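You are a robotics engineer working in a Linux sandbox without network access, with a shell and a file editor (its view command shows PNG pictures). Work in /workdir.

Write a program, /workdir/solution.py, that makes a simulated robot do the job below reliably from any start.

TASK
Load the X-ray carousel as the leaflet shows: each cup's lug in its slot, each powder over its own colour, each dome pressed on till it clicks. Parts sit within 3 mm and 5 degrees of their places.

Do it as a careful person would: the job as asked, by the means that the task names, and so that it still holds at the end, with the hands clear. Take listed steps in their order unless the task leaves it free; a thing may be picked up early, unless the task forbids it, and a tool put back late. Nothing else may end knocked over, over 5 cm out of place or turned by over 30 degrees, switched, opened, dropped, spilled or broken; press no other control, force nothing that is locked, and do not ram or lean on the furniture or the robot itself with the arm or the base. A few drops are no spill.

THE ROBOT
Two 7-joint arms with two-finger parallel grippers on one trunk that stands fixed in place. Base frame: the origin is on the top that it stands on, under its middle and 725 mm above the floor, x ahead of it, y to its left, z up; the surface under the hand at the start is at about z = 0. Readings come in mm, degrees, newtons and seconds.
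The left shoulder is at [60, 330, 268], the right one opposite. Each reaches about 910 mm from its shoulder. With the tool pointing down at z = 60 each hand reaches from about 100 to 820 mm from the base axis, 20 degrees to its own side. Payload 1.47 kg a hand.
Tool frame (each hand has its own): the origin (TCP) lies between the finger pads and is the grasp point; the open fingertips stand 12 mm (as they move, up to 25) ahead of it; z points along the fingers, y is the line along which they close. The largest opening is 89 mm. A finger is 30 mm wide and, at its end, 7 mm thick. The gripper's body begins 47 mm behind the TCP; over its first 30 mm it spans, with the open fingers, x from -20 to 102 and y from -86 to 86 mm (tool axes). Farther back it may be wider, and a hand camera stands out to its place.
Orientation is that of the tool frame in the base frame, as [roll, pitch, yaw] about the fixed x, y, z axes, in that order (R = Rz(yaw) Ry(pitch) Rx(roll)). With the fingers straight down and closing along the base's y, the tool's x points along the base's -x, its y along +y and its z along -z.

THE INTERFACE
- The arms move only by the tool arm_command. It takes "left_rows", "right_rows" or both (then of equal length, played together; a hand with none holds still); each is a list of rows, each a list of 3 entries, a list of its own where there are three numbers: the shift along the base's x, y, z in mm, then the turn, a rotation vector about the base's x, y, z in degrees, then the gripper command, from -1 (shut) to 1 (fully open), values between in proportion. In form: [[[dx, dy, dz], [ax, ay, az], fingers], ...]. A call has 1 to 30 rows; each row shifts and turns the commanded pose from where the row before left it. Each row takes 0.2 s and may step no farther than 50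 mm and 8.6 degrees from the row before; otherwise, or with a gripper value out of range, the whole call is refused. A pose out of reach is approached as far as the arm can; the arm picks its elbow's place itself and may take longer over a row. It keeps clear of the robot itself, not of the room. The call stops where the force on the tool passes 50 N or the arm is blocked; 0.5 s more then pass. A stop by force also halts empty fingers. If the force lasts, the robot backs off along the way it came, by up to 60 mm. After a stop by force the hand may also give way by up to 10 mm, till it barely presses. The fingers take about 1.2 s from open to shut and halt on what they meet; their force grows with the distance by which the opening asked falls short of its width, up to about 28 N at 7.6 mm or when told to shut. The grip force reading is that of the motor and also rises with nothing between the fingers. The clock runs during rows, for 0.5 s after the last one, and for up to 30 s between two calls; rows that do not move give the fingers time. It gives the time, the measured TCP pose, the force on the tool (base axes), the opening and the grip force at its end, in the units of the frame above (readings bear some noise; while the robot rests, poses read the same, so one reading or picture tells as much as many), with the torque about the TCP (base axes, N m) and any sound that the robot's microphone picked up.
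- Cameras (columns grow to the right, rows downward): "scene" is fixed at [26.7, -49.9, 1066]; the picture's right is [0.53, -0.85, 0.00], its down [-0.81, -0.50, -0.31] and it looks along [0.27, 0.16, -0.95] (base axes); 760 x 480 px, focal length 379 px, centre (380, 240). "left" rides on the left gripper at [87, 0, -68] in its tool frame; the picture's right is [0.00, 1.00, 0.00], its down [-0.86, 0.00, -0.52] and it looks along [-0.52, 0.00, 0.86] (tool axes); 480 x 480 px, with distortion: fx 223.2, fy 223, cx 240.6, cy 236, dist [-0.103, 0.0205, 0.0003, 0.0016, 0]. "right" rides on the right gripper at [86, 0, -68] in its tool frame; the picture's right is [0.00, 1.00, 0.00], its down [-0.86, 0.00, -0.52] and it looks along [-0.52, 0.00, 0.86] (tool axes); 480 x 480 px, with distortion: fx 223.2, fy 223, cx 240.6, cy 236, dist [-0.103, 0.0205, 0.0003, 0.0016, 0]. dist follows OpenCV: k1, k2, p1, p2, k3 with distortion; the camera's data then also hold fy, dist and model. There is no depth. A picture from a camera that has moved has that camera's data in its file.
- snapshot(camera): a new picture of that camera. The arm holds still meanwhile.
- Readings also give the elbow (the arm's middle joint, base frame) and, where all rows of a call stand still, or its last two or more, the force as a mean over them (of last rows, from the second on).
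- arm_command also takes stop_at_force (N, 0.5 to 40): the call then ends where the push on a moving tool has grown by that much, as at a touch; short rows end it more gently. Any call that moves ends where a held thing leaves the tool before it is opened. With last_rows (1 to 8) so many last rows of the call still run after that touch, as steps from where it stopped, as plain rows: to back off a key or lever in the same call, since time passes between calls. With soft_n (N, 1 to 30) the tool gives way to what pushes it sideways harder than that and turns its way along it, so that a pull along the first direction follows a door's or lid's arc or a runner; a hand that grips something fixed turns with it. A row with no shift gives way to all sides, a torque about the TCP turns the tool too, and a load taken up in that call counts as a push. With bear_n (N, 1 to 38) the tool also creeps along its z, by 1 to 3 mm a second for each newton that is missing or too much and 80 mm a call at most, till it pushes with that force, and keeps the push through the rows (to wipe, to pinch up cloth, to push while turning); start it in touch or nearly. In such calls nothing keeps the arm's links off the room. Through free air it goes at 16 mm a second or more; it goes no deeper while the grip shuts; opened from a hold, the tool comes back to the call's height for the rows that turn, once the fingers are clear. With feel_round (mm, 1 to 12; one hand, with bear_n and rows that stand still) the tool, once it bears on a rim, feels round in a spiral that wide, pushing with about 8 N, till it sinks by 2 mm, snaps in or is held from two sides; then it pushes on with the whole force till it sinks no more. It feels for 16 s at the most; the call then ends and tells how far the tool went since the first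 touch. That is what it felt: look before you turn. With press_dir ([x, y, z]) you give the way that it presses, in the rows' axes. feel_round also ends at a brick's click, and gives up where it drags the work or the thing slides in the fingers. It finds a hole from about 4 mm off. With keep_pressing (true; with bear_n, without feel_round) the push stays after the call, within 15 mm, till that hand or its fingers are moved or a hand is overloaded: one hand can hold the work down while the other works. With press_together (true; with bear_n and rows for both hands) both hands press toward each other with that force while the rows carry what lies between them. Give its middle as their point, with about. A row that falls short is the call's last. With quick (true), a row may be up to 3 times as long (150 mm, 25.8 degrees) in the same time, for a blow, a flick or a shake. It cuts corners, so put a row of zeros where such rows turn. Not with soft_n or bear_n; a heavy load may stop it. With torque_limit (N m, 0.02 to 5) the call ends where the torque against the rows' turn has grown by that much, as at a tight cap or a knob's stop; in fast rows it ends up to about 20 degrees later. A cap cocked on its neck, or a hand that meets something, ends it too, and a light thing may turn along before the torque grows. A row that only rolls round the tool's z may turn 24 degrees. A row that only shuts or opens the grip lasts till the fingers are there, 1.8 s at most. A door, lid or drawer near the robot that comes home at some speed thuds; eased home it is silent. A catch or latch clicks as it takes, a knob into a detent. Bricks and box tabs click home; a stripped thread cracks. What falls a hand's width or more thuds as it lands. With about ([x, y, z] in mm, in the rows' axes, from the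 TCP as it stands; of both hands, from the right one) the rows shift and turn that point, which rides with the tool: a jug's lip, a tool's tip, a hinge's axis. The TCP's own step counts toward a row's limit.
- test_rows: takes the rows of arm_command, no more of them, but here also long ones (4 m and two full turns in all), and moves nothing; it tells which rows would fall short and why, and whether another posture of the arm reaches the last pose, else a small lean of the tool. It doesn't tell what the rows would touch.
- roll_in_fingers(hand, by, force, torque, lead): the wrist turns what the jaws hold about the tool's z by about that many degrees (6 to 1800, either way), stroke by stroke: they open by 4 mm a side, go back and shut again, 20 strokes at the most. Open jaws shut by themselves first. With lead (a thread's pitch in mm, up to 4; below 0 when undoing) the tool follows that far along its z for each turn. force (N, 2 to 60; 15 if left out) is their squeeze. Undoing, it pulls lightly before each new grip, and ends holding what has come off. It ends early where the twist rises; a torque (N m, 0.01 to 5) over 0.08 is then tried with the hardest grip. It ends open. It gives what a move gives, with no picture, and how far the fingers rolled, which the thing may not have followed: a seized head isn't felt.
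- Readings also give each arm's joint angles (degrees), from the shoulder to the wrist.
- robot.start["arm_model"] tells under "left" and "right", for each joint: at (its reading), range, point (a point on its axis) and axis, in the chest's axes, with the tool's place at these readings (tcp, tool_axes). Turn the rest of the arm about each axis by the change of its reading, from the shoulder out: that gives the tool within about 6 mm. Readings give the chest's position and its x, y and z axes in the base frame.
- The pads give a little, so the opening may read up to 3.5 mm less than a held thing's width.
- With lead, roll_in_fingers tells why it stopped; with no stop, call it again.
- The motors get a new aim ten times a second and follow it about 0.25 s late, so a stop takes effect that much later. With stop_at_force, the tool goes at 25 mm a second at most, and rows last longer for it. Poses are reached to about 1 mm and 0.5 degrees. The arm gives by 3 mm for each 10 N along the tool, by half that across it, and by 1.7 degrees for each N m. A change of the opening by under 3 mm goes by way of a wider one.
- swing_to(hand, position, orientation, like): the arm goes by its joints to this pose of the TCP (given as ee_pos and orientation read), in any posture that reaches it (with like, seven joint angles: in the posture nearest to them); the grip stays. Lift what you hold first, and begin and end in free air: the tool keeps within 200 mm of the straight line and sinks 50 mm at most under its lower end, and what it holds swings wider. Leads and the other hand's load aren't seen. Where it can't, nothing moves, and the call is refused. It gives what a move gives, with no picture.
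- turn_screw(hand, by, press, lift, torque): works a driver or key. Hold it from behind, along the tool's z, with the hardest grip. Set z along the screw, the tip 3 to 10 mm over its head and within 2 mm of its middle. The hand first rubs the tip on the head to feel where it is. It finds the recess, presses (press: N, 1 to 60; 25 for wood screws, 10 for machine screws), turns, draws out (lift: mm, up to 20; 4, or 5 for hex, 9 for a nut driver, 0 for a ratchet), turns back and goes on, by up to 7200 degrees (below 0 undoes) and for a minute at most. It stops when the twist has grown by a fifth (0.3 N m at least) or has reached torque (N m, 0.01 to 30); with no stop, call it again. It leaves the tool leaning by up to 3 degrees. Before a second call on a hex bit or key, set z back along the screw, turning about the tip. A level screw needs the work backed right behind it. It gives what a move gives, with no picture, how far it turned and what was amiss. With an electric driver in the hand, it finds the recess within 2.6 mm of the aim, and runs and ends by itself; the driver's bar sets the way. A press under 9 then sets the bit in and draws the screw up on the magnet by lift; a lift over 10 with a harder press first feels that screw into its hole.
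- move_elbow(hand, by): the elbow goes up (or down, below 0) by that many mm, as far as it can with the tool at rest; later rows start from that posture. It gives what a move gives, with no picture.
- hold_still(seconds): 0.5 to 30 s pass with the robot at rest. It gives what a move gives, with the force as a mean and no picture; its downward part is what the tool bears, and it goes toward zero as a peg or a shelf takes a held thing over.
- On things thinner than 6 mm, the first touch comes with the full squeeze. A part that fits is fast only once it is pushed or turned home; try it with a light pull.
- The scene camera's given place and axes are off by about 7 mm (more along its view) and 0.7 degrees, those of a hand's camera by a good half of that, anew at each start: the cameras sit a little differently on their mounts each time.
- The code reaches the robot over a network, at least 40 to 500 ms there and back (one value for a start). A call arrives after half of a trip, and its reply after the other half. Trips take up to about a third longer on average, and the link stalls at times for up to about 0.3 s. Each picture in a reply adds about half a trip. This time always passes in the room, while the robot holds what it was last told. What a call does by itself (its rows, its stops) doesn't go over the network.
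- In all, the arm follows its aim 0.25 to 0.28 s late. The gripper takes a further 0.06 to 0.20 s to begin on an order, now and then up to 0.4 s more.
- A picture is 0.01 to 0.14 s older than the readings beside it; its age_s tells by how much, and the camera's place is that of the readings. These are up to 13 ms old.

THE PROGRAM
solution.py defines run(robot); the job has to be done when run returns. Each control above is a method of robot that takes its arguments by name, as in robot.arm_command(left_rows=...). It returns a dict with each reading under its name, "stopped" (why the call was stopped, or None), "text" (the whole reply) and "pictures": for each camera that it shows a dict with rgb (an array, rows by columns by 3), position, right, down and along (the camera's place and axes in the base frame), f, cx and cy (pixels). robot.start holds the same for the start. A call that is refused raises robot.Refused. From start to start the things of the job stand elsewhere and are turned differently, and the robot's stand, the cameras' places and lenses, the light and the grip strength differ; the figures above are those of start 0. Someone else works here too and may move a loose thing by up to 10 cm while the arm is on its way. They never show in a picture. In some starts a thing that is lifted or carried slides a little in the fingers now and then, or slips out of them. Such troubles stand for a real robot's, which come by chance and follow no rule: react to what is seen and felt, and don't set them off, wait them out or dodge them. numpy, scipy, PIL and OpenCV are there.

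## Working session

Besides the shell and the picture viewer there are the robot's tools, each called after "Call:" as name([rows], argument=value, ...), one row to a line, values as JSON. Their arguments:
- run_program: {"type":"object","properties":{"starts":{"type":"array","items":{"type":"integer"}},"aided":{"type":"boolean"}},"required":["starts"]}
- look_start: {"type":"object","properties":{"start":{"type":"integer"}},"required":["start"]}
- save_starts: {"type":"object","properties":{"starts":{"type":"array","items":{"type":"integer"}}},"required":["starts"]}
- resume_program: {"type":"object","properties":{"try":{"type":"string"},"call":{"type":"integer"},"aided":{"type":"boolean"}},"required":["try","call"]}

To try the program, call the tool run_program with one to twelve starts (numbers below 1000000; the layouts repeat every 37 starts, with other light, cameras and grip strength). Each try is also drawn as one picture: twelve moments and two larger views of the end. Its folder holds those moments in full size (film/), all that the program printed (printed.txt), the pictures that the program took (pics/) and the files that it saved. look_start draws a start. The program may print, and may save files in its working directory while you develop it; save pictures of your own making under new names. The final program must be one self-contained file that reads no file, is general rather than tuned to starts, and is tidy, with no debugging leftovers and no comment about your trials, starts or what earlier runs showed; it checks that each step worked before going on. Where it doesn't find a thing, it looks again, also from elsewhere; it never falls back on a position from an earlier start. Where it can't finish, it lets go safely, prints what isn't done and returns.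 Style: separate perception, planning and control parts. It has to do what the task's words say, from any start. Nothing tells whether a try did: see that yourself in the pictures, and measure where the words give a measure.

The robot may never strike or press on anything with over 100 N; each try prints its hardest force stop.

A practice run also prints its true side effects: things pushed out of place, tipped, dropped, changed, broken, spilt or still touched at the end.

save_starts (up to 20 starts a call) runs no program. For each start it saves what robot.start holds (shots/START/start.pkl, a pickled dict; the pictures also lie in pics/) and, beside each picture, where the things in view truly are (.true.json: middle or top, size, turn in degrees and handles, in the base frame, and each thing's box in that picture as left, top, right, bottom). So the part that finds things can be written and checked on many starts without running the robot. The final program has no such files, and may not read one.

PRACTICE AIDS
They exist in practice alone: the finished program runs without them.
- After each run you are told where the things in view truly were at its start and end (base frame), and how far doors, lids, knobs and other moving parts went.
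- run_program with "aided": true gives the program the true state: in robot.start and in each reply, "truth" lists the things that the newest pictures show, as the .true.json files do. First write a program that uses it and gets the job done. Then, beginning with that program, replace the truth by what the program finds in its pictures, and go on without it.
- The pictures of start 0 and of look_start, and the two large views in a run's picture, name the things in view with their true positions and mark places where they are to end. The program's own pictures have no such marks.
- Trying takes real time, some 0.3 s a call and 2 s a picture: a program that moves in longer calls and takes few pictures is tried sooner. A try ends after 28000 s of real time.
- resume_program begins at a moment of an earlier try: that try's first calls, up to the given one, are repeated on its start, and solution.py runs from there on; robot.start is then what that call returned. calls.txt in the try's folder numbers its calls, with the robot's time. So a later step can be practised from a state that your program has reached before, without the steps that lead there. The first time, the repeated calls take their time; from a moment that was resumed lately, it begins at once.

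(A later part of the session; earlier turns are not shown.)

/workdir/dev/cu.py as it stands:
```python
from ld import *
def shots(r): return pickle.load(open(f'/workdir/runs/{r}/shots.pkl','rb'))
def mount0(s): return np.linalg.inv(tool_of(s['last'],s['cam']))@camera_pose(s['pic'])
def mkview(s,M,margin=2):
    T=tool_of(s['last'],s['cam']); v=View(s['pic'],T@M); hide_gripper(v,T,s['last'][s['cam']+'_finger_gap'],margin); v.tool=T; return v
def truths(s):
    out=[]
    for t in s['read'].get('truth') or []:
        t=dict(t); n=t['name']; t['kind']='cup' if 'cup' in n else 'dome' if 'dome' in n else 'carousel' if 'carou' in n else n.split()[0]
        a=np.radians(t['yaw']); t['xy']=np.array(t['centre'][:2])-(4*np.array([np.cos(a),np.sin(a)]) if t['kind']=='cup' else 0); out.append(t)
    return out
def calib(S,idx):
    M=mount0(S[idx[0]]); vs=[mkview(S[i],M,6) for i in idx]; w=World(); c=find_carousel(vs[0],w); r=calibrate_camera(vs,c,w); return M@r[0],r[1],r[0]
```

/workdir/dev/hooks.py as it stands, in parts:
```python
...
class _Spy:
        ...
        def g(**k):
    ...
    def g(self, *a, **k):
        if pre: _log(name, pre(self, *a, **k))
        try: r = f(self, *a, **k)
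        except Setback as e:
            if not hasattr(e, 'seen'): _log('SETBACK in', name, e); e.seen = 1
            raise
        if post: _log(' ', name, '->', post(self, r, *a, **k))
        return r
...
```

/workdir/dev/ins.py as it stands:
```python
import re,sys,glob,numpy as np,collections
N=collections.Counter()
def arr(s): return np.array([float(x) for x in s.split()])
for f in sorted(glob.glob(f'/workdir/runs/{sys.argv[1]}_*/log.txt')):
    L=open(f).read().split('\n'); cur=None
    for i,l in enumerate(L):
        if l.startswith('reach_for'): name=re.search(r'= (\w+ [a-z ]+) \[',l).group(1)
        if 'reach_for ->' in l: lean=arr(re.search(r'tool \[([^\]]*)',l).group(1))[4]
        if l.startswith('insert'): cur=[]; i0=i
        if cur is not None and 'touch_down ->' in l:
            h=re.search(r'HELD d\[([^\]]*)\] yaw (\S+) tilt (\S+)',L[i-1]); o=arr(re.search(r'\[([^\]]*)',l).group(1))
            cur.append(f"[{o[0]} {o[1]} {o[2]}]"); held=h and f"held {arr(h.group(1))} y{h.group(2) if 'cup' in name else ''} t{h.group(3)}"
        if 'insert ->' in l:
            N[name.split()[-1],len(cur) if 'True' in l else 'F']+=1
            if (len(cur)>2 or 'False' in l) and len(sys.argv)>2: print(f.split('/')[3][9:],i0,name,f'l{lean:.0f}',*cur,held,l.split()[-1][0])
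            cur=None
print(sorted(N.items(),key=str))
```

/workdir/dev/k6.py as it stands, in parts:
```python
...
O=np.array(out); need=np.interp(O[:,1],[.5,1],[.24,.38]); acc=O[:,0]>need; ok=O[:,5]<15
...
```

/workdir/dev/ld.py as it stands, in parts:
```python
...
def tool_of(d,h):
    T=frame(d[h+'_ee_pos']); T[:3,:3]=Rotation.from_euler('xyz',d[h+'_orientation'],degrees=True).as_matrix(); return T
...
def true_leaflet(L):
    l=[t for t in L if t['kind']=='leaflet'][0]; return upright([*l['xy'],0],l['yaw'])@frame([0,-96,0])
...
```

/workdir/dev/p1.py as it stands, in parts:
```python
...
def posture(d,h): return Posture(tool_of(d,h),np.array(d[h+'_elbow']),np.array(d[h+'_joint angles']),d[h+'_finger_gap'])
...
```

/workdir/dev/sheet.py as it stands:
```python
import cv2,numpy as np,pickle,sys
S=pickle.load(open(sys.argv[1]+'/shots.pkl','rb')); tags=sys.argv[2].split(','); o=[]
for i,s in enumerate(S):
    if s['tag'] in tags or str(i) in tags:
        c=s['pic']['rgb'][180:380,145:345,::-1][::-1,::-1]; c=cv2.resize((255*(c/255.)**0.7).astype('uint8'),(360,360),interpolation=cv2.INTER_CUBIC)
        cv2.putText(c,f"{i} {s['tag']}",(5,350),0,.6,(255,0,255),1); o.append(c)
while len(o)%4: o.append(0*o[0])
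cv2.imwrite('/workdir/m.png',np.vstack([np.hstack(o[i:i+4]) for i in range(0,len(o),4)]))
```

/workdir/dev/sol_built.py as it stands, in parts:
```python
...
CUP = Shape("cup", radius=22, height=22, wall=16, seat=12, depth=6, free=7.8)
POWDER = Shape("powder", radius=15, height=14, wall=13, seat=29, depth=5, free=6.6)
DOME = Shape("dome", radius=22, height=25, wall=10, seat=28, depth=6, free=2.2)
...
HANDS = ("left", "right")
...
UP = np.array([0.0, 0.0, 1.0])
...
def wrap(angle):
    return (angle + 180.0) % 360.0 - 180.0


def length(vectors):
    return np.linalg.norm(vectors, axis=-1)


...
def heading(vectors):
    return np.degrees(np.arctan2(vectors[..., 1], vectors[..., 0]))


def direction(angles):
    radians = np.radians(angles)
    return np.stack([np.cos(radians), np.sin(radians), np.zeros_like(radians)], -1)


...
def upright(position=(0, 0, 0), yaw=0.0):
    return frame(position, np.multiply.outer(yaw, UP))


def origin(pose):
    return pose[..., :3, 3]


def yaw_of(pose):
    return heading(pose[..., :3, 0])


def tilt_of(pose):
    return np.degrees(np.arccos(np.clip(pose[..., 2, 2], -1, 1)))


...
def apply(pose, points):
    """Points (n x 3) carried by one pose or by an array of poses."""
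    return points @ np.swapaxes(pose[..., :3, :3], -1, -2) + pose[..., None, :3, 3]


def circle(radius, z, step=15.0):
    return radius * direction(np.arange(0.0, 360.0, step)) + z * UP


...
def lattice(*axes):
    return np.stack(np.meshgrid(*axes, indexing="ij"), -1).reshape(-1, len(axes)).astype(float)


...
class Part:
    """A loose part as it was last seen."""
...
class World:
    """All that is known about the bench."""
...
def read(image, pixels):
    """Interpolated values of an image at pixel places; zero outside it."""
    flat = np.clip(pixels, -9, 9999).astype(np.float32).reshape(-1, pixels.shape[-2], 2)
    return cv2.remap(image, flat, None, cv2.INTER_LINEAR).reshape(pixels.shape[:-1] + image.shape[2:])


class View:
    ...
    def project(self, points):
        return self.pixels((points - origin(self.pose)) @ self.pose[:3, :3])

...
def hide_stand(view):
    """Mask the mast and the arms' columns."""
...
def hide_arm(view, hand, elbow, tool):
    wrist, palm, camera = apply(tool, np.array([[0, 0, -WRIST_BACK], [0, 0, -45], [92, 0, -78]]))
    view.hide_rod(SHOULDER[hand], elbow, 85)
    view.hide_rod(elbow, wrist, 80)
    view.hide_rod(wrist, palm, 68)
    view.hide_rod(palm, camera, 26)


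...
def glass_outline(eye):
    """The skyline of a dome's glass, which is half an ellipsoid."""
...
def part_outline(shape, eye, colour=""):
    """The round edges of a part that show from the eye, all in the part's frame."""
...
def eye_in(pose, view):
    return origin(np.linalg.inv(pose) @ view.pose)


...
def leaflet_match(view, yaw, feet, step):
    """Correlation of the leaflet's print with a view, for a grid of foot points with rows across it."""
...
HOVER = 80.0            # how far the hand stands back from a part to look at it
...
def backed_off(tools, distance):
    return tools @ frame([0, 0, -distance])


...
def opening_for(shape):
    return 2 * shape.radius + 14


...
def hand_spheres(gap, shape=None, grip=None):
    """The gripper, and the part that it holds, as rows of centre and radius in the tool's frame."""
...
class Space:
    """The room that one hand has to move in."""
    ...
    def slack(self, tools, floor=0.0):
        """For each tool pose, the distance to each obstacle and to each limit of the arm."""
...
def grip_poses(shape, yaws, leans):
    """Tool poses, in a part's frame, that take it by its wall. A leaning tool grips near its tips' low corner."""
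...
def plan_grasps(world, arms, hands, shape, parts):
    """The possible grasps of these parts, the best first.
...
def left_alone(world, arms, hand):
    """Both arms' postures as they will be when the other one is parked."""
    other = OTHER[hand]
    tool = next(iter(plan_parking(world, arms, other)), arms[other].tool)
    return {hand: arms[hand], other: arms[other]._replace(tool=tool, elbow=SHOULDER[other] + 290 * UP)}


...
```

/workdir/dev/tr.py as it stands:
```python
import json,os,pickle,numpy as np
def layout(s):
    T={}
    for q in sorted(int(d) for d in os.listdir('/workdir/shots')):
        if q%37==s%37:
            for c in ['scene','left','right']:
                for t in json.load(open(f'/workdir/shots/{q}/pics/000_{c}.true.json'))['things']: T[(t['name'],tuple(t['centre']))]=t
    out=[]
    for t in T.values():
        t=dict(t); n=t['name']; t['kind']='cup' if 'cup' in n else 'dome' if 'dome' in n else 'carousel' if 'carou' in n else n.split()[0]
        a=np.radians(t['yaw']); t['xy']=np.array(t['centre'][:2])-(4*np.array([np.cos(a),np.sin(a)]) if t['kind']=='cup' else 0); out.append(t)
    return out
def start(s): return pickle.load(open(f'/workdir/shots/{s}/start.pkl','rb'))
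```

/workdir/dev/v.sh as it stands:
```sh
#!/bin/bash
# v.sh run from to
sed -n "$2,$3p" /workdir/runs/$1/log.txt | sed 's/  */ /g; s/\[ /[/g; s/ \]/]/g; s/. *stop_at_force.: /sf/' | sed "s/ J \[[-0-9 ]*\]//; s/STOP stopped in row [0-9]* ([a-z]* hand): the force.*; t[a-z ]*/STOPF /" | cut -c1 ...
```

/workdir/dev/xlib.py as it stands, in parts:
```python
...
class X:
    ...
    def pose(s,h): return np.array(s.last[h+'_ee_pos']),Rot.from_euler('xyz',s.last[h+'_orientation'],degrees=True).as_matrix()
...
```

View /workdir/m2.png

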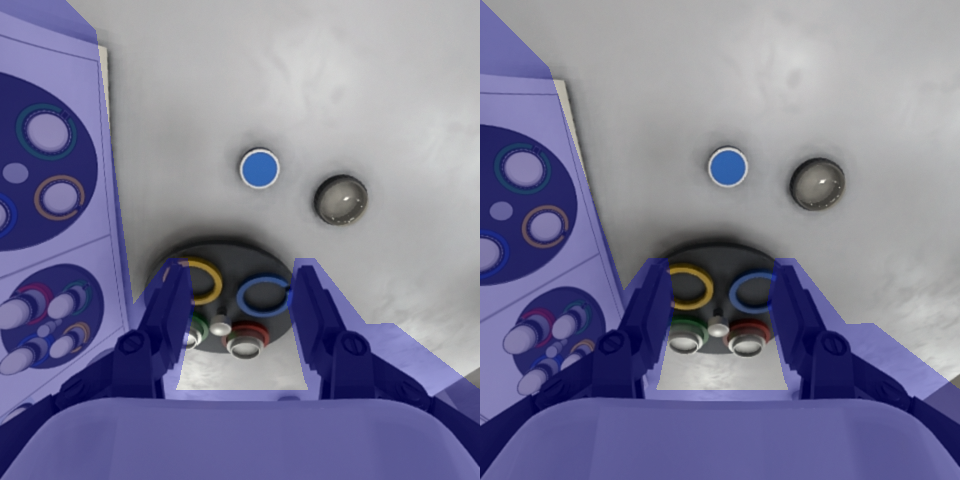

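```bash
cd /workdir && grep -n "survey" runs/017_start170/log.txt | cut -c1-100; grep -n "reach_for\|SETBACK\|insert ->\|LYING\|rest" runs/017_start166/log.txt | head -40 | cut -c1-200
```

```text
1:  survey -> [542.7 110.1   0. ] yaw -136.8 tilt 0.0d[671,423]e21s8 d[838,473]e30s7 c[419,469]e16s4
2:reach_for =========== left cup [468.8 425.1   0. ] yaw 35.9 tilt 0.0 real 14 | d[647,362]e18s8 d[799,494]e23s8 c[469,425]e15s6L c[422,512]e15s5L c[575,261]e17s4L c[818,333]e25s2L d[290,78]e32s9 gp[2
12:SETBACK in calibrate the views of the carousel do not agree
15:reach_for =========== left cup [558.4 238.4   0. ] yaw 142.1 tilt 0.0 real 68 | d[647,362]e18s8 d[799,494]e23s8 c[469,425]e15s6L c[422,512]e15s5L c[558,238]e17s4L c[818,333]e25s2L d[299,77]e13s9 gp
27:  reach_for -> red cost 17 [575.4 262.5   0. ] yaw 141.8 tilt 0.0 tool [519.8  -7.5  31.3 129.3  -0. ] | TRUE sample cup err [ 0.2 -0.1  0. ] yaw 142.0 tilt 0
40:  insert -> True
45:reach_for =========== left cup [421.8 511.8   0. ] yaw 178.4 tilt 0.0 real 131 | d[647,364]e1s8 d[799,494]e23s8 c[469,425]e15s6L c[422,512]e15s5L c[818,333]e25s2L d[293,73]e13s9 gp[289,-134]e31s6 r
51:  reach_for -> green cost 32 [418.5 512.7   0. ] yaw 179.1 tilt 0.0 tool [402.4  27.   31.3 142.1  -0. ] | TRUE sample cup err [-0.5  0.7  0. ] yaw 180.0 tilt 0
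77:  insert -> False
87:SETBACK in seat the cup does not go into its place
89:rest left
115:LYING 3 cup [439.9 192.4  31.6] yaw -1.0 tilt 18.2 score 0.18 | TRUE sample cup err [ 0.6  5.4 19.6] yaw 94.0 tilt 0
116:reach_for =========== left cup [526.1 274.5   0. ] yaw 0.3 tilt 0.0 real 341 | d[647,364]e1s8 d[799,494]e23s8 c[472,418]e9s6L c[818,333]e25s2L d[298,73]e1s9 gp[289,-134]e31s6 rp[110,-47]e15s7 bp[3
122:  reach_for -> green cost 7 [524.8 275.4   0. ] yaw 0.1 tilt 0.0 tool [468.   -6.7  31.3  -3.2  -0. ] | TRUE sample cup err [-0.2 -0.5  0. ] yaw 1.0 tilt 0
141:SETBACK in seat the cup does not go into its place
143:rest left
169:LYING 3 cup [440.  191.9  30.1] yaw 0.2 tilt 15.1 score 0.22 | TRUE sample cup err [ 0.7  4.9 18.1] yaw 94.0 tilt 0
170:reach_for =========== left cup [526.1 273.7   0. ] yaw 0.3 tilt 0.0 real 463 | d[647,363]e1s8 d[799,494]e23s8 c[470,426]e3s6L c[818,333]e25s2L d[296,75]e1s9 gp[289,-134]e31s6 rp[113,-46]e14s7 bp[3
176:  reach_for -> green cost 7 [524.8 274.7   0. ] yaw 0.7 tilt 0.0 tool [468.1  -6.8  31.3  -2.5  -0. ] | TRUE sample cup err [-0.2 -0.1  0. ] yaw 2.0 tilt 0
189:  insert -> True
194:reach_for =========== left cup [371.4  43.8   0. ] yaw -138.1 tilt 0.0 real 509 | d[646,363]e1s9 d[799,494]e23s8 c[470,425]e3s6L c[818,333]e25s2L d[296,75]e1s9 gp[289,-134]e31s6 rp[113,-46]e14s7 b
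207:SETBACK in reach_for a cup cannot be measured
211:reach_for =========== left cup [151.  -14.2   0. ] yaw -137.4 tilt 0.0 real 538 | d[646,363]e1s9 d[799,494]e23s8 c[470,425]e3s6L c[818,333]e25s2L d[289,70]e1s10 gp[289,-134]e31s6 rp[113,-46]e14s7 
217:SETBACK in reach_for a cup is not where it was seen
221:reach_for =========== left cup [371.4  43.8   0. ] yaw -138.1 tilt 0.0 real 551 | d[646,363]e1s9 d[799,494]e23s8 c[470,425]e3s6L c[818,333]e25s2L d[289,70]e1s10 gp[285,-144]e3s8 rp[113,-50]e1s9 bp
234:SETBACK in reach_for a cup cannot be measured
238:reach_for =========== left cup [469.6 425.1   0. ] yaw 37.1 tilt 0.0 real 584 | d[646,363]e1s9 d[799,494]e23s8 c[470,425]e3s6L c[818,333]e25s2L d[289,70]e1s10 gp[285,-144]e3s8 rp[113,-50]e1s9 bp[3
244:  reach_for -> yellow cost 22 [467.2 425.7   0. ] yaw 36.7 tilt 0.0 tool [418.3  13.2  31.3  23.5  -0. ] | TRUE sample cup err [-0.7  0.2  0. ] yaw 38.0 tilt 0
257:  insert -> True
262:reach_for =========== right cup [371.4  43.8   0. ] yaw -138.1 tilt 0.0 real 626 | d[634,368]e2s9 d[799,494]e23s8 c[818,333]e25s2L d[289,70]e1s10 gp[285,-144]e3s8 rp[113,-50]e1s9 bp[338,13]e1s9 yp
285:SETBACK in reach_for a cup cannot be measured
289:reach_for =========== right cup [371.4  43.8   0. ] yaw -138.1 tilt 0.0 real 684 | d[634,368]e2s9 d[799,494]e23s8 c[818,333]e25s2L d[289,68]e1s10 gp[288,-144]e2s8 rp[113,-50]e1s9 bp[339,11]e1s9 yp
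302:SETBACK in reach_for a cup cannot be measured
306:reach_for =========== right cup [371.4  43.8   0. ] yaw -138.1 tilt 0.0 real 706 | d[634,368]e2s9 d[799,494]e23s8 c[818,333]e25s2L d[289,68]e1s10 gp[288,-144]e2s8 rp[113,-50]e1s9 bp[339,11]e1s9 yp
319:SETBACK in reach_for a cup cannot be measured
323:reach_for =========== left cup [371.4  43.8   0. ] yaw -138.1 tilt 0.0 real 728 | d[634,368]e2s9 d[799,494]e23s8 c[818,333]e25s2L d[289,69]e1s10 gp[288,-144]e2s8 rp[113,-50]e1s9 bp[339,11]e1s9 yp[
337:SETBACK in reach_for a cup cannot be measured
341:reach_for =========== left cup [371.4  43.8   0. ] yaw -138.1 tilt 0.0 real 754 | d[634,368]e2s9 d[799,494]e23s8 c[818,333]e25s2L d[289,70]e1s10 gp[288,-144]e2s8 rp[113,-50]e1s9 bp[339,12]e1s9 yp[
354:SETBACK in reach_for a cup cannot be measured
358:reach_for =========== left cup [371.4  43.8   0. ] yaw -138.1 tilt 0.0 real 773 | d[634,368]e2s9 d[799,494]e23s8 c[818,333]e25s2L d[289,70]e1s10 gp[288,-144]e2s8 rp[113,-50]e1s9 bp[338,12]e1s9 yp[
371:SETBACK in reach_for a cup cannot be measured
```

```bash
cd /workdir/dev && cat > p4.py <<'EOF'
from cu import *
from p1 import posture
def dbg(run,idx,part,places,lay):
    s=shots(run)[idx]; w=World(s['leaflet'],s['carousel']); w.loaded=s['loaded']; w.parts=[part]; w.places=[np.array([*p,0.]) for p in places]
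    arms={h:posture(s['last'],h) for h in HANDS}
    TL=true_leaflet(layout(lay)); print('leaflet',origin(w.leaflet),yaw_of(w.leaflet),'true',origin(TL),yaw_of(TL))
    print('part in leaflet frame',origin(np.linalg.inv(w.leaflet)@part.pose),origin(np.linalg.inv(TL)@part.pose))
    G=plan_grasps(w,arms,HANDS,part.shape,[part]); print(len(G),[(g.hand,round(g.cost),g.station) for g in G[:3]])
    yaws, leans = lattice(np.arange(-180, 180, 10), np.arange(-36, 37, 6)).T
    for h in HANDS:
        sp=Space(w,left_alone(w,arms,h),h,hand_spheres(opening_for(part.shape)),part); T=part.pose@grip_poses(part.shape,yaws,leans)
        sl=np.min([sp.slack(backed_off(T,k*HOVER),-99) for k in (0,.3,.6,1)],0); i=sl.min(1).argmax(); print(h,yaws[i],leans[i],sl[i].round()[-12:],sl[i].min())
dbg('017_start170',-1,Part(POWDER,upright([385,-56,0]),'yellow',False,.8,2),[(385,-56),(658,415),(807,449),(313,-220),(34,91)],22)
dbg('017_start166',-1,Part(CUP,upright([818,333,0],-134),'',True,.25,25),[(647,362),(799,494),(289,-134),(34,91)],18)
EOF
python3 p4.py
```

```text
leaflet [542.71 110.09   0.  ] -136.75 true [541.12 132.88   0.  ] -135.0
part in leaflet frame [228.67  12.91   0.  ] [243.95  23.17   0.  ]
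0 []
left -160.0 36.0 [136. 185.  77. 186.  92. 161.  65. 115. 235. 267. 310.  46.] -2.338288129396613
right -160.0 36.0 [136. 185.  77. 186. 324. 395. 571. 586. 403.  39. 194.  -1.] -2.338288129396613
leaflet [524.69  61.47   0.  ] -127.25 true [524.39  56.41   0.  ] -129.0
part in leaflet frame [-393.68   69.12    0.  ] [-399.72   54.11    0.  ]
0 []
left -80.0 36.0 [669.  70. -44. 730. 825. 694. 657. 682.  63. 396. 529.  10.] -43.59319564574976
right -180.0 -36.0 [ 582.   39.  -57.  646.  482.  508.  482.  448. -161.  601.  782.  149.] -161.43083380239761
```

```bash
cd /workdir/dev && cat > k13.py <<'EOF'
from cu import *
def search(views,centre, yaws, half_width, half_depth, step):
        best = (-1, None)
        across = np.arange(-half_width - 205, half_width + 205, step)
        grid = lattice(np.arange(-half_depth, half_depth, step), across, [0])[:, [1, 0, 2]]
        for yaw in yaws:
            feet = apply(upright(centre, yaw), grid).reshape(-1, len(across), 3)
            matches = (leaflet_match(view, yaw, feet, step) for view in views)
            score = sum(correlation ** 3 * shown for correlation, shown in matches)
            score = score * (np.abs(across) <= half_width)
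            if score.max() > best[0]:
                best = score.max(), upright(feet.reshape(-1, 3)[score.argmax()], yaw)
        return best
def uview(s,M):
    v=mkview(s,M); hide_stand(v)
    for h in HANDS:
        if h!=s['cam']: hide_arm(v,h,np.array(s['last'][h+'_elbow']),tool_of(s['last'],h))
    return v
if __name__=='__main__':
  for r in sorted(glob.glob('/workdir/runs/01[67]_*')):
    r=r.split('/')[-1]; Sx=shots(r); TL=true_leaflet(layout(int(r.split('start')[1])%37))
    i=next(i for i,s in enumerate(Sx) if s['cal']); L0=Sx[i]['leaflet']
    vs=[uview(s,Sx[i]['mount']) for s in Sx[i-3:i]]
    t0=time.time(); sc,L=search(vs,origin(L0),yaw_of(L0)+np.arange(-8,8.1,1),32,32,4)
    e=lambda L:(origin(np.linalg.inv(TL)@L)[:2].round().tolist(),round(wrap(yaw_of(L)-yaw_of(TL)),1))
    print(r,e(L0),e(L),round(sc,2),round(time.time()-t0,1))
EOF
python3 k13.py
```

```text
016_start112 ([-8.0, 2.0], np.float64(-0.8)) ([-5.0, -26.0], np.float64(7.2)) 0.01 5.1
016_start114 ([-4.0, -4.0], np.float64(-1.8)) ([3.0, -4.0], np.float64(2.2)) 0.09 4.9
016_start117 ([5.0, 2.0], np.float64(1.0)) ([0.0, -3.0], np.float64(1.0)) 0.12 4.7
016_start119 ([-4.0, -2.0], np.float64(0.5)) ([3.0, -1.0], np.float64(1.5)) 0.24 4.6
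016_start121 ([4.0, -7.0], np.float64(-0.2)) ([3.0, -7.0], np.float64(0.8)) 0.1 5.0
016_start127 ([3.0, -3.0], np.float64(1.0)) ([2.0, -3.0], np.float64(-2.0)) 0.08 4.7
016_start128 ([4.0, 3.0], np.float64(-0.2)) ([-5.0, 8.0], np.float64(-5.2)) 0.03 4.8
016_start129 ([-0.0, -3.0], np.float64(0.5)) ([3.0, 1.0], np.float64(1.5)) 0.1 4.9
016_start131 ([-1.0, -3.0], np.float64(-1.5)) ([30.0, 10.0], np.float64(1.5)) 0.0 5.1
016_start132 ([1.0, 5.0], np.float64(-1.2)) ([-0.0, 5.0], np.float64(0.8)) 0.09 4.9
016_start135 ([7.0, -1.0], np.float64(0.0)) ([-2.0, -5.0], np.float64(0.0)) 0.15 5.0
016_start139 ([1.0, -2.0], np.float64(-2.0)) ([-0.0, -6.0], np.float64(0.0)) 0.09 4.7
017_start150 ([-4.0, 7.0], np.float64(-1.5)) ([4.0, -5.0], np.float64(0.5)) 0.12 4.6
017_start152 ([-2.0, 3.0], np.float64(-0.5)) ([-2.0, -5.0], np.float64(1.5)) 0.16 4.8
017_start157 ([5.0, -4.0], np.float64(0.5)) ([-4.0, -4.0], np.float64(1.5)) 0.05 4.9
017_start165 ([0.0, -6.0], np.float64(-0.2)) ([3.0, -6.0], np.float64(4.8)) 0.05 4.8
017_start166 ([-4.0, -3.0], np.float64(1.8)) ([3.0, -3.0], np.float64(-0.2)) 0.25 5.3
017_start168 ([0.0, -3.0], np.float64(-0.5)) ([3.0, -3.0], np.float64(-0.5)) 0.09 5.0
017_start170 ([15.0, 17.0], np.float64(-1.8)) ([2.0, -3.0], np.float64(-0.8)) 0.12 4.9
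017_start174 ([4.0, -4.0], np.float64(0.3)) ([-1.0, -0.0], np.float64(1.3)) 0.27 4.9
017_start175 ([3.0, -0.0], np.float64(-1.5)) ([-2.0, -4.0], np.float64(-0.5)) 0.12 5.1
017_start178 ([5.0, 1.0], np.float64(1.0)) ([-0.0, -3.0], np.float64(1.0)) 0.1 4.9
017_start180 ([-1.0, -0.0], np.float64(-0.5)) ([-2.0, -4.0], np.float64(0.5)) 0.18 5.0
017_start184 ([-2.0, -2.0], np.float64(0.5)) ([-26.0, -38.0], np.float64(8.5)) 0.0 5.1
```

```bash
cd /workdir && python3 dev/ins.py 017 v | grep "F$" | cut -c1-190
```

```text
150 61 right cup l12 [-0.0 -0.1 4.9] [0.1 0.6 5.5] [0.7 -0.7 5.1] [0.0 0.6 2.1] [0.5 -0.5 6.5] held [ 0.6 -0.1  0.4] y-1 t0 F
150 81 right cup l12 [-0.9 0.7 5.5] [-0.5 0.5 6.4] [-0.0 -0.0 5.2] [0.3 -0.6 6.7] [-0.7 -0.8 5.7] held [ 0.4  0.2 -0.4] y-1 t1 F
150 138 right cup l-6 [-0.4 0.9 4.7] [-0.4 -0.8 5.2] [0.1 -0.3 5.5] [-0.1 -0.3 5.3] [0.8 0.1 3.6] held [ 0.1  0.4 -0.4] y1 t4 F
150 158 right cup l-6 [-0.1 0.6 4.8] [1.3 0.1 4.6] [-0.6 -0.0 4.9] [0.6 -0.2 6.2] [0.9 -0.5 4.9] held [-0.3  0.4 -0.1] y-1 t4 F
150 221 left cup l-18 [0.3 -1.0 5.3] [0.3 -0.1 5.8] [-0.2 -0.3 4.1] [-1.3 -0.6 3.5] [0.4 0.5 4.3] held [-0.9 -0.3  0. ] y1 t0 F
150 388 right dome l-0 [0.7 -0.4 7.4] [0.0 -0.2 7.2] [-0.2 -0.2 6.9] [0.1 0.6 7.4] [0.9 0.4 6.1] held [-3.7 -0.1  2.6] y t6 F
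150 408 right dome l-0 [-0.7 -0.5 8.5] [0.9 0.1 6.1] [0.8 1.0 7.6] [0.3 -0.2 7.7] [0.9 0.6 6.3] held [-3.   0.8  3.8] y t6 F
150 428 right dome l-0 [-2.4 -0.5 14.8] held [-3.3  0.5  4.3] y t6 F
150 532 right dome l-0 [3.0 0.9 3.2] [-0.6 -0.3 -1.9] held [ 0.3 -0.1 -2.4] y t0 F
150 543 right dome l-0 [-0.3 0.0 -2.2] held [0.7 0.3 2.3] y t0 F
150 551 right dome l-0 [0.4 1.2 1.9] [-0.7 -0.5 -1.9] held [ 0.2 -0.3 -2.4] y t0 F
152 401 right dome l-0 [0.3 0.2 -1.8] held [-0.3  0.1 -2.3] y t0 F
152 409 right dome l-0 [0.3 0.3 -1.7] held [-0.2  0.2 -2.2] y t0 F
152 417 right dome l-0 [0.2 0.4 -3.5] held [-0.2  0.5  1. ] y t0 F
152 878 right dome l-0 [0.5 -0.2 7.6] [0.1 -0.8 7.5] [-0.5 0.5 7.5] [-0.8 -0.3 7.7] [0.9 0.9 6.4] held [-3.6  0.1  1.9] y t0 F
152 898 right dome l-0 [-0.7 -0.8 17.3] held [-3.5  0.1  4.8] y t1 F
152 906 right dome l-0 [-0.6 -0.1 10.3] held [-3.  -0.4  4.8] y t1 F
166 61 left cup l-0 [-0.1 0.6 5.7] [0.5 0.3 4.9] [-0.3 -0.3 7.1] [-0.1 -0.5 5.2] [-0.0 0.3 6.6] held [-0.5  0.8 -0.4] y-3 t0 F
168 25 left cup l-0 [-0.1 -0.6 4.9] [0.5 0.1 5.6] [0.5 -0.3 5.3] [-0.5 -0.7 5.2] [0.2 0.8 5.0] held [-0.9  0.3 -0. ] y2 t0 F
168 353 left dome l-0 [0.3 0.4 3.2] [-0.2 -0.4 3.3] [0.1 0.1 3.1] [-0.0 0.2 3.3] [0.4 0.0 5.0] held [-0.3  0.2  0.5] y t0 F
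168 374 left dome l-0 [-0.6 -0.2 3.2] [-0.5 0.1 4.7] [0.6 0.9 3.2] [0.3 -0.9 3.0] [-0.1 0.4 5.1] held [-0.4  0.3  0.6] y t0 F
168 395 left dome l-0 [0.1 -0.0 3.1] [-0.2 -0.1 3.6] [0.1 0.2 6.0] [-0.1 -0.8 5.2] [0.0 -0.0 5.9] held [-0.9  0.2  0.4] y t1 F
168 459 left dome l-0 [-0.1 -0.5 -1.9] held [-0.5 -0.3 -2.4] y t0 F
168 467 left dome l-0 [-0.4 -0.3 -1.7] held [-0.4  0.  -2.2] y t0 F
170 26 left cup l-0 [-0.1 0.6 5.3] [0.1 -1.2 4.5] [0.0 0.0 4.9] [0.8 0.3 5.3] [-0.2 -0.8 5.5] held [ 0.1 -0.6 -0.5] y1 t1 F
170 126 left cup l-0 [0.2 0.3 1.7] [0.1 -0.1 4.7] [-0.3 -0.6 6.5] [-0.2 0.8 4.5] [0.3 -0.8 2.2] held [-0.   0.2  0.2] y3 t6 F
170 146 left cup l-0 [0.1 0.7 4.5] [0.8 -0.2 4.1] [-0.2 -0.0 2.0] [0.2 -0.1 4.3] [-0.4 0.7 5.0] held [-0.2  0.2 -1. ] y3 t6 F
174 96 right cup l-24 [1.2 -1.0 5.9] [-0.8 0.9 6.2] [-0.2 -0.2 4.2] [0.6 -0.3 4.3] [-0.4 0.6 4.9] held [-0.1 -0.  -0.2] y-0 t3 F
174 370 right dome l-0 [-0.0 1.0 9.5] held [-3.4 -0.3  4. ] y t1 F
174 378 right dome l-0 [-0.2 0.4 9.2] held [-3.5  0.4  3.7] y t5 F
174 386 right dome l-0 [0.4 -0.2 9.4] held [-4.1 -0.3  5.9] y t5 F
178 95 left cup l-12 [0.5 1.1 5.5] [0.1 -1.1 5.5] [-0.4 0.5 2.6] [-0.1 0.3 5.7] [0.3 -0.6 7.0] held [-0.9 -0.1 -0.2] y1 t0 F
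184 138 left cup l-18 [0.2 -0.2 -2.2] held [ 0.8 -0.1 -2. ] y1 t1 F
```

```bash
cd /workdir && dev/v.sh 017_start152 389 428 190; echo; dev/v.sh 017_start174 358 372 190
```

```text
 #297 t530.9 arm_c r n11 [249.3 18.9 105.7] [-179.8 0.5 40.2] F [0.7 -0.4 -0.6] gap 57.6 
 #298 snap 66 right
 #300 t534.1 arm_c r n3 [250.5 19.8 105.5] [179.9 0.1 40.2] F [-0.2 0.5 -0.3] gap 57.6 
 reach_for -> yellow cost 12 [251.2 19.8 0.] yaw 0.0 tilt 0.0 tool [398.6 61.3 25.7 -21.3 -0.] | TRUE sample dome err [-0.8 -0.2 0.] yaw -17.0 tilt 0
 #301 t535.6 arm_c r n4 [251. 20.2 55.3] [-179.8 0.1 40.2] F [-0.2 0.5 0.] gap 57.6 
 #302 t538.0 arm_c r n8 {sf6} [252.4 19.3 26.3] [-179.8 0.1 40.2] F [0. -0.4 0.2] gap 57.6 
 #303 t539.8 arm_c r n2 [252.4 20. 26.2] [-179.9 0.1 40.2] F [0. 0.5 0.1] gap 43.1 
 #304 snap 67 right
 pick -> [-0.61, -0.0, 26.2] pitch -0.1 spin 40.2
 #305 t542.2 arm_c r n6 [251.9 18.7 89.9] [-179.8 0.1 40.2] F [0. -0.5 0.5] gap 43.1 HELD d[-0.5 0. 0.2] yaw -17 tilt 0
 #307 t545.8 arm_c r n12 [476.6 -187.7 87.3] [179.9 0.1 41.] F [1. 0.4 -0.2] gap 43.1 HELD d[0. -0.2 0.6] yaw -17 tilt 0
 #308 snap 68 right
 check_grip -> True [-0.6, -0.01, 29.17] pitch -0.1 spin 40.2| TRUE sample dome err [0.1 -0.2 -2.9] yaw -16.0 tilt 0
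insert yellow (0,) carousel [467.6 -240.3 0.] yaw -99.0 tilt 0.0
 #309 t550.2 arm_c r n15 {sf3} [476.7 -187.3 55.4] [179.9 0.1 41.] F [0. -0.7 1.5] gap 43.1 STOPF HELD d[-0.3 0.1 -2.3] yaw -17 tilt 0
 touch_down -> off [0.3 0.2 -1.8]
 insert -> False
 #310 t551.8 arm_c r n4 [475.5 -187.6 91.8] [-179.8 0.2 41.] F [-0.8 -0.1 -1.2] gap 43.1 HELD d[0. 0. -2.9] yaw -17 tilt 0
 #312 t553.5 arm_c r n3 [475.4 -187.6 91.7] [-179.9 0.2 41.] F [0. 0.2 -0.5] gap 43.1 HELD d[0.1 0.1 -3.] yaw -17 tilt 0
 #313 snap 69 right
 check_grip -> True [-0.6, -0.01, 29.17] pitch -0.1 spin 40.2| TRUE sample dome err [-0.2 -0. -2.5] yaw -16.0 tilt 0
insert yellow (1,) carousel [467.5 -240.3 0.] yaw -99.0 tilt 0.0
 #314 t558.2 arm_c r n16 {sf3} [476.6 -187.3 55.5] [-179.9 0.2 41.] F [0. -0.9 1.5] gap 43.1 STOPF HELD d[-0.2 0.2 -2.2] yaw -17 tilt 0
 touch_down -> off [0.3 0.3 -1.7]
 insert -> False
 #315 t559.8 arm_c r n4 [475.8 -188.7 92.6] [-179.9 0.2 41.] F [0.2 -0.1 -0.2] gap 43.1 HELD d[-0.1 -0.3 -9.1] yaw -16 tilt 0
 #317 t561.5 arm_c r n3 [475.6 -188.7 92.3] [-179.9 0.2 41.] F [-0.1 -0.8 -1.] gap 43.1 HELD d[0. -0.1 -9.4] yaw -16 tilt 0
 #318 snap 70 right
 check_grip -> True [-0.61, -0.01, 27.02] pitch -0.1 spin 40.2| TRUE sample dome err [0. -0.1 -6.7] yaw -15.0 tilt 0
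insert yellow (2,) carousel [467.4 -240.3 0.] yaw -99.0 tilt 0.0
 #319 t565.9 arm_c r n16 {sf3} [476.4 -187.1 51.5] [-179.9 0.2 41.] F [-0.3 0.4 0.6] gap 43.1 HELD d[-0.2 0.5 1.] yaw -121 tilt 0
 touch_down -> off [0.2 0.4 -3.5]
 insert -> False
SETBACK in seat the dome does not go into its place
recover right
rest right
 #320 t567.5 arm_c r n4 [477.5 -187.5 89.7] [180. 0. 41.] F [0.2 -0.8 -0.6] gap 43.1 HELD d[-0.1 0.1 -6.8] yaw -16 tilt 0
 #322 t570.0 arm_c r n6 [374.7 -98.2 87.9] [-179.8 0.1 40.2] F [-0.5 0.1 -0.7] gap 42.6 HELD d[-0.4 0.2 -9.6] yaw -16 tilt 0
 #323 snap 71 right
 check_grip -> True [-0.6, 0.01, 33.55] pitch -0.1 spin 40.2| TRUE sample dome err [0.1 0.5 -15.6] yaw -16.0 tilt 0

 #273 t506.4 move_ r n0 [272.9 -444.3 105.3] [179.9 0.2 10.2] F [0.3 -0.6 -0.1] gap 58.0 
 #274 snap 56 right
 #276 t509.7 arm_c r n3 [275.8 -443.4 105.2] [-180. 0.2 10.2] F [-0.2 -0.1 0.2] gap 58.0 
 reach_for -> yellow cost 7 [275.1 -443.7 0.] yaw 0.0 tilt 0.0 tool [243.3 -27.9 25.7 37.9 -0.] | TRUE sample dome err [0.1 0.3 0.] yaw -10.0 tilt 0
 #277 t511.3 arm_c r n4 [274.8 -441.1 55.2] [-180. 0.2 10.2] F [1.1 0. 0.4] gap 58.0 
 #278 t513.7 arm_c r n8 {sf6} [276.9 -443.6 25.8] [179.7 0. 9.7] F [0.2 -0.3 -0.5] gap 58.0 
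 #279 t516.0 arm_c r n2 [276.7 -443.5 25.9] [179.7 0. 9.7] F [1.1 -0.2 0.] gap 43.8 
 #280 snap 57 right
 pick -> [1.32, 0.0, 25.9] pitch -0.0 spin 9.7
 #281 t518.5 arm_c r n6 [274.2 -443. 88.9] [179.7 0. 9.7] F [-0.4 0.4 0.4] gap 43.8 HELD d[-3.5 -0.5 0.5] yaw -10 tilt 0
 #283 t521.1 arm_c r n7 [278.9 -302. 89.8] [-179.9 0.2 5.8] F [0.5 0.5 0.8] gap 43.8 HELD d[-3.2 -0.2 0.4] yaw -10 tilt 0
 #284 snap 58 right
 check_grip -> True [1.31, -0.01, 22.59] pitch -0.0 spin 9.7| TRUE sample dome err [3.1 0.2 4.2] yaw -14.0 tilt 0
insert yellow (0,) carousel [238.4 -269.4 0.] yaw 146.1 tilt 0.0
 #285 t524.0 arm_c r n16 {sf3} [281.1 -298. 60.1] [179.7 -0.1 5.8] F [-0.5 1.1 1.] gap 43.8 STOPF HELD d[-3.4 -0.3 4.] yaw -10 tilt 1
```

```bash
cd /workdir/dev && grep -n "^def " tr.py xlib.py sheet.py 2>/dev/null | head -20; cat > k14.py <<'EOF'
from cu import *
import os
def collect(pats):
    D=[]
    for r in sorted(sum([glob.glob(f'/workdir/runs/{p}_*') for p in pats],[])):
        r=r.split('/')[-1]
        try: Sx=shots(r)
        except Exception: continue
        for i,s in enumerate(Sx):
            if s['cam']=='scene' or s['tag'][-1] not in ('pick','seat','rest') or not s['cal']: continue
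            T=tool_of(s['last'],s['cam']); c=apply(T,np.array([[0,0,18.]]))[0]
            ts=[t for t in truths(s) if t['kind'] not in('carousel','leaflet','box')]
            if not ts: continue
            t=min(ts,key=lambda t:length(np.array(t['centre'])-c))
            if length(np.array(t['centre'])-c)>20: continue
            sh=CUP if t['kind']=='cup' else DOME if t['kind']=='dome' else POWDER
            D.append(dict(run=r,i=i,s=s,tag=s['tag'][-1],kind=t['kind'],shape=sh.name,tilt=t['tilt'],true=upright([*t['xy'],np.mean(t['foot_top_z'])-sh.height/2],t['yaw'])))
    return D
if __name__=='__main__':
    D=collect(['015','016','017']); pickle.dump(D,open('held.pkl','wb')); print(Counter((d['shape'],d['tag']) for d in D))
    print(truths(D[0]['s'])[0])
EOF
python3 k14.py
```

```text
tr.py:2:def layout(s):
tr.py:13:def start(s): return pickle.load(open(f'/workdir/shots/{s}/start.pkl','rb'))
xlib.py:4:def wrap(a): return (a+180)%360-180
xlib.py:5:def Rtool(psi,tilt=0):
Counter({('dome', 'seat'): 121, ('cup', 'seat'): 119, ('cup', 'pick'): 112, ('dome', 'pick'): 92, ('powder', 'pick'): 85, ('powder', 'seat'): 79, ('cup', 'rest'): 17, ('powder', 'rest'): 3})
{'name': 'sample carousel', 'centre': [242.0, 100.0, 19.0], 'size': [176.0, 176.0, 38.0], 'yaw': 59.0, 'tilt': 0, 'foot_top_z': [0.0, 38.0], 'kind': 'carousel', 'xy': array([242., 100.])}
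```

```bash
cd /workdir/dev && cat > k15.py <<'EOF'
from cu import *
D=pickle.load(open('held.pkl','rb'))
def crop(d,P=None,half=52,k=3):
    v=mkview(d['s'],d['s']['mount']); c=v.project(apply(d['true'],np.array([[0,0,10.]])))[0].round().astype(int)
    im=cv2.resize(np.clip(v.rgb,0,255)[c[1]-half:c[1]+half,c[0]-half:c[0]+half],None,fx=k,fy=k,interpolation=cv2.INTER_CUBIC)
    im=(255*(np.clip(im,0,255)/255)**.7).astype(np.uint8)
    if P is not None:
        for p in v.project(apply(P,part_outline(DOME,eye_in(P,v)).points)): cv2.circle(im,tuple(((p-c+half+.5)*k-.5).round().astype(int).tolist()),0,(255,0,0),2)
    return im
if __name__=='__main__':
    want=[('017_start174',57),('017_start174',58),('017_start152',67),('017_start152',68)]
    L=[d for d in D if (d['run'],d['i']) in want]
    rng=np.random.default_rng(1); O=[d for d in D if d['shape']=='dome']; L+=[O[i] for i in rng.choice(len(O),8,replace=False)]
    ims=[crop(d,d['true'] if n in(0,3) else None) for n,d in enumerate(L)]
    cv2.imwrite('/workdir/m.png',np.vstack([np.hstack(ims[i:i+4]) for i in (0,4,8)])[...,::-1]); print([(d['run'],d['i']) for d in L])
EOF
python3 k15.py
```

```text
[('017_start152', 67), ('017_start152', 68), ('017_start174', 57), ('017_start174', 58), ('017_start180', 40), ('017_start152', 67), ('016_start112', 71), ('017_start180', 48), ('017_start174', 60), ('016_start119', 47), ('017_start168', 47), ('017_start152', 96)]
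```

View /workdir/m.png

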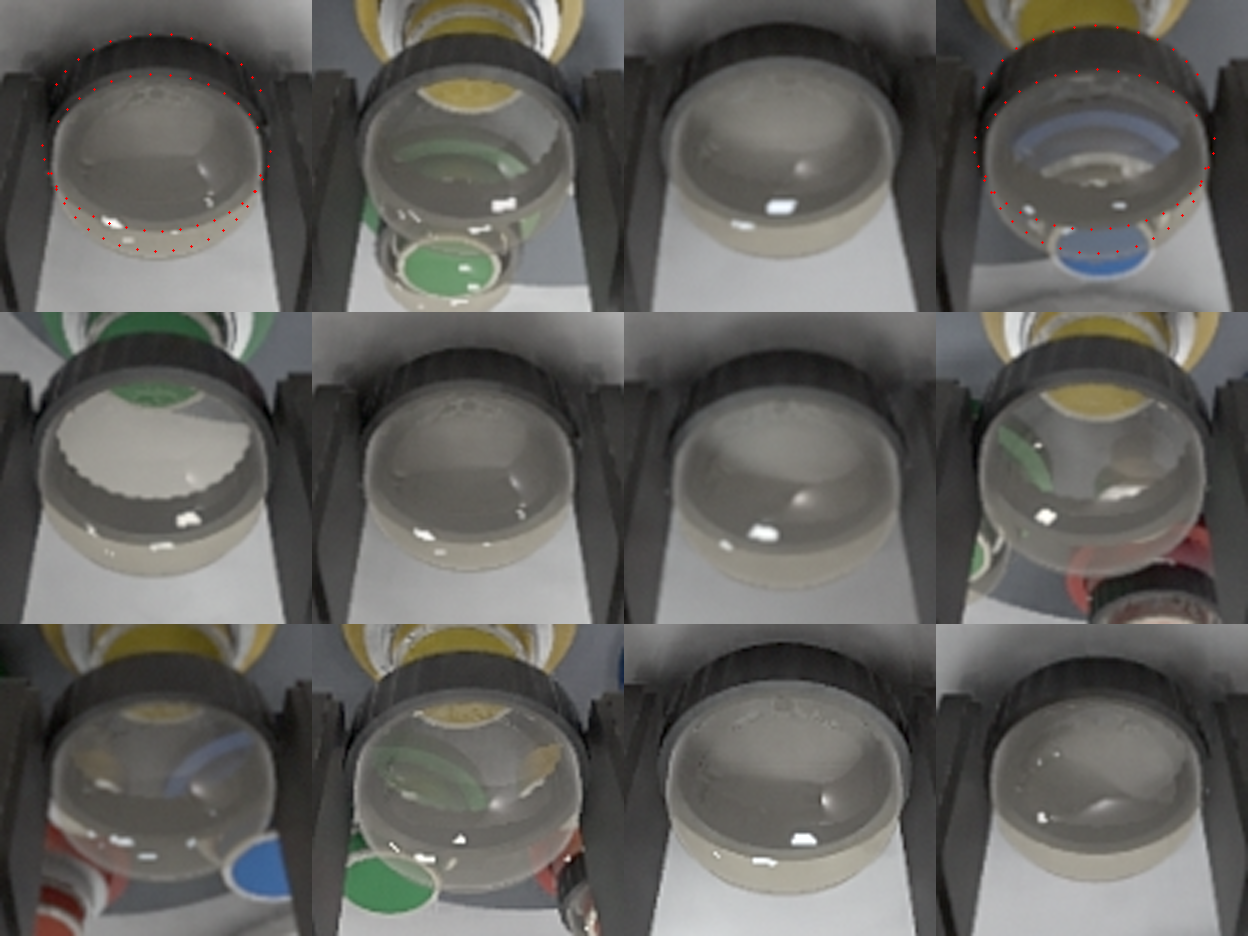

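```bash
cd /workdir/dev && cat > k16.py <<'EOF'
from cu import *
D=[d for d in pickle.load(open('held.pkl','rb')) if d['shape']=='dome' and d['tilt']<2]
R=np.arange(12,36,.25)
rows=[]
for tag in ('pick','seat'):
  for side,A in (('near',np.arange(-30,31,3.)),('far',180+np.arange(-30,31,3.))):
    P=[]
    for d in D:
        if d['tag']!=tag: continue
        v=mkview(d['s'],d['s']['mount']); e=eye_in(d['true'],v)
        if abs(tilt_of(v.tool)-180)>3: continue
        pts=R[:,None,None]*direction(heading(e)+A)+10*UP
        P.append(np.gradient(np.log(read(v.grey,v.project(apply(d['true'],pts)))+10).mean(1))*4)
    P=np.array(P); m=P.mean(0)
    pk=[i for i in range(1,len(R)-1) if abs(m[i])>.02 and abs(m[i])>=abs(m[i-1]) and abs(m[i])>abs(m[i+1])]
    print(tag,side,len(P),[(float(R[i]),round(float(m[i]),2)) for i in pk], e)
    im=np.clip(128+P*400,0,255).astype(np.uint8); rows.append(cv2.resize(im,(len(R)*3,400),interpolation=cv2.INTER_NEAREST)); rows.append(np.zeros((400,6),np.uint8))
cv2.imwrite('/workdir/m.png',np.hstack(rows))
g=glass_outline(e).points; q=g+(g-e)*((g[:,2:]-10)/(e[2]-g[:,2:])); print('glass model far radius',length(q[:,:2]).max())
p=np.array(21.8*direction(heading(e))+.2*UP); q=p+(p-e)*((p[2]-10)/(e[2]-p[2])); print('foot model',length(q[:2]))
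EOF
python3 k16.py
```

```text
pick near 76 [(13.25, -0.03), (19.75, -0.19), (21.75, -0.29), (24.25, -0.07), (28.25, 0.4), (34.25, 0.08)] [ 85.53  32.8  102.02]
pick far 76 [(14.0, 0.03), (20.5, 0.16), (30.25, 0.04)] [ 85.53  32.8  102.02]
seat near 101 [(16.0, -0.03), (18.75, -0.22), (21.75, -0.18), (27.5, 0.3), (31.5, 0.02), (34.25, -0.04)] [ 86.23  32.84 102.41]
seat far 101 [(14.0, 0.02), (18.0, 0.08), (20.5, 0.12), (30.25, -0.08)] [ 86.23  32.84 102.41]
glass model far radius 27.537720984481204
foot model 28.557001104229197
```

View /workdir/m.png

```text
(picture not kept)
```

```bash
cd /workdir/dev && cat > k17.py <<'EOF'
from cu import *
H=[]
for r in sorted(glob.glob('/workdir/runs/01[67]_*')):
    r=r.split('/')[-1]
    for i,s in enumerate(shots(r)):
        if s['cam']=='scene' or s['tag'][-2:]!=['reach_for','look'] or not s['cal']: continue
        T=tool_of(s['last'],s['cam']); c=apply(T,np.array([[0,0,98.]]))[0]
        for t in truths(s):
            if t['kind']=='dome' and length(np.array(t['centre'])-c)<30 and t['tilt']<1: H.append(dict(run=r,i=i,s=s,true=upright([*t['xy'],0])))
pickle.dump(H,open('hover.pkl','wb'))
R=np.arange(12,36,.25)
for side,A in (('near',np.arange(-30,31,3.)),('side',np.r_[80:101:3.,-100:-79:3.]),('far',180+np.arange(-30,31,3.))):
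    P=[]
    for d in H:
        v=mkview(d['s'],d['s']['mount'])
        if abs(tilt_of(v.tool)-180)>3: continue
        e=eye_in(d['true'],v); pts=R[:,None,None]*direction(heading(e)+A)+10*UP
        P.append(np.gradient(np.log(read(v.grey,v.project(apply(d['true'],pts)))+10).mean(1))*4)
    P=np.array(P); m=P.mean(0)
    pk=[i for i in range(1,len(R)-1) if abs(m[i])>.01 and abs(m[i])>=abs(m[i-1]) and abs(m[i])>abs(m[i+1])]
    print(side,len(P),[(float(R[i]),round(float(m[i]),2)) for i in pk], e)
    if side=='far': print(m[24:60:2])
g=glass_outline(e).points; q=g+(g-e)*((g[:,2:]-10)/(e[2]-g[:,2:])); print('glass model far radius',length(q[:,:2]).max())
EOF
python3 k17.py
```

```text
near 79 [(13.25, -0.05), (15.5, -0.06), (19.75, -0.17), (21.75, -0.28), (25.0, 0.4), (28.75, 0.11)] [ 84.28  20.72 181.82]
side 79 [(16.0, -0.11), (18.25, 0.16), (19.75, -0.18), (21.5, 0.34), (26.25, 0.04), (30.25, 0.01)] [ 84.28  20.72 181.82]
far 79 [(15.0, -0.04), (17.5, 0.09), (21.0, 0.16), (27.25, 0.02)] [ 84.28  20.72 181.82]
[ 0.06  0.02 -0.    0.02  0.07  0.14  0.16  0.15  0.11  0.08  0.06  0.05  0.04  0.03  0.02  0.02  0.02  0.02]
glass model far radius 22.03434535252412
```

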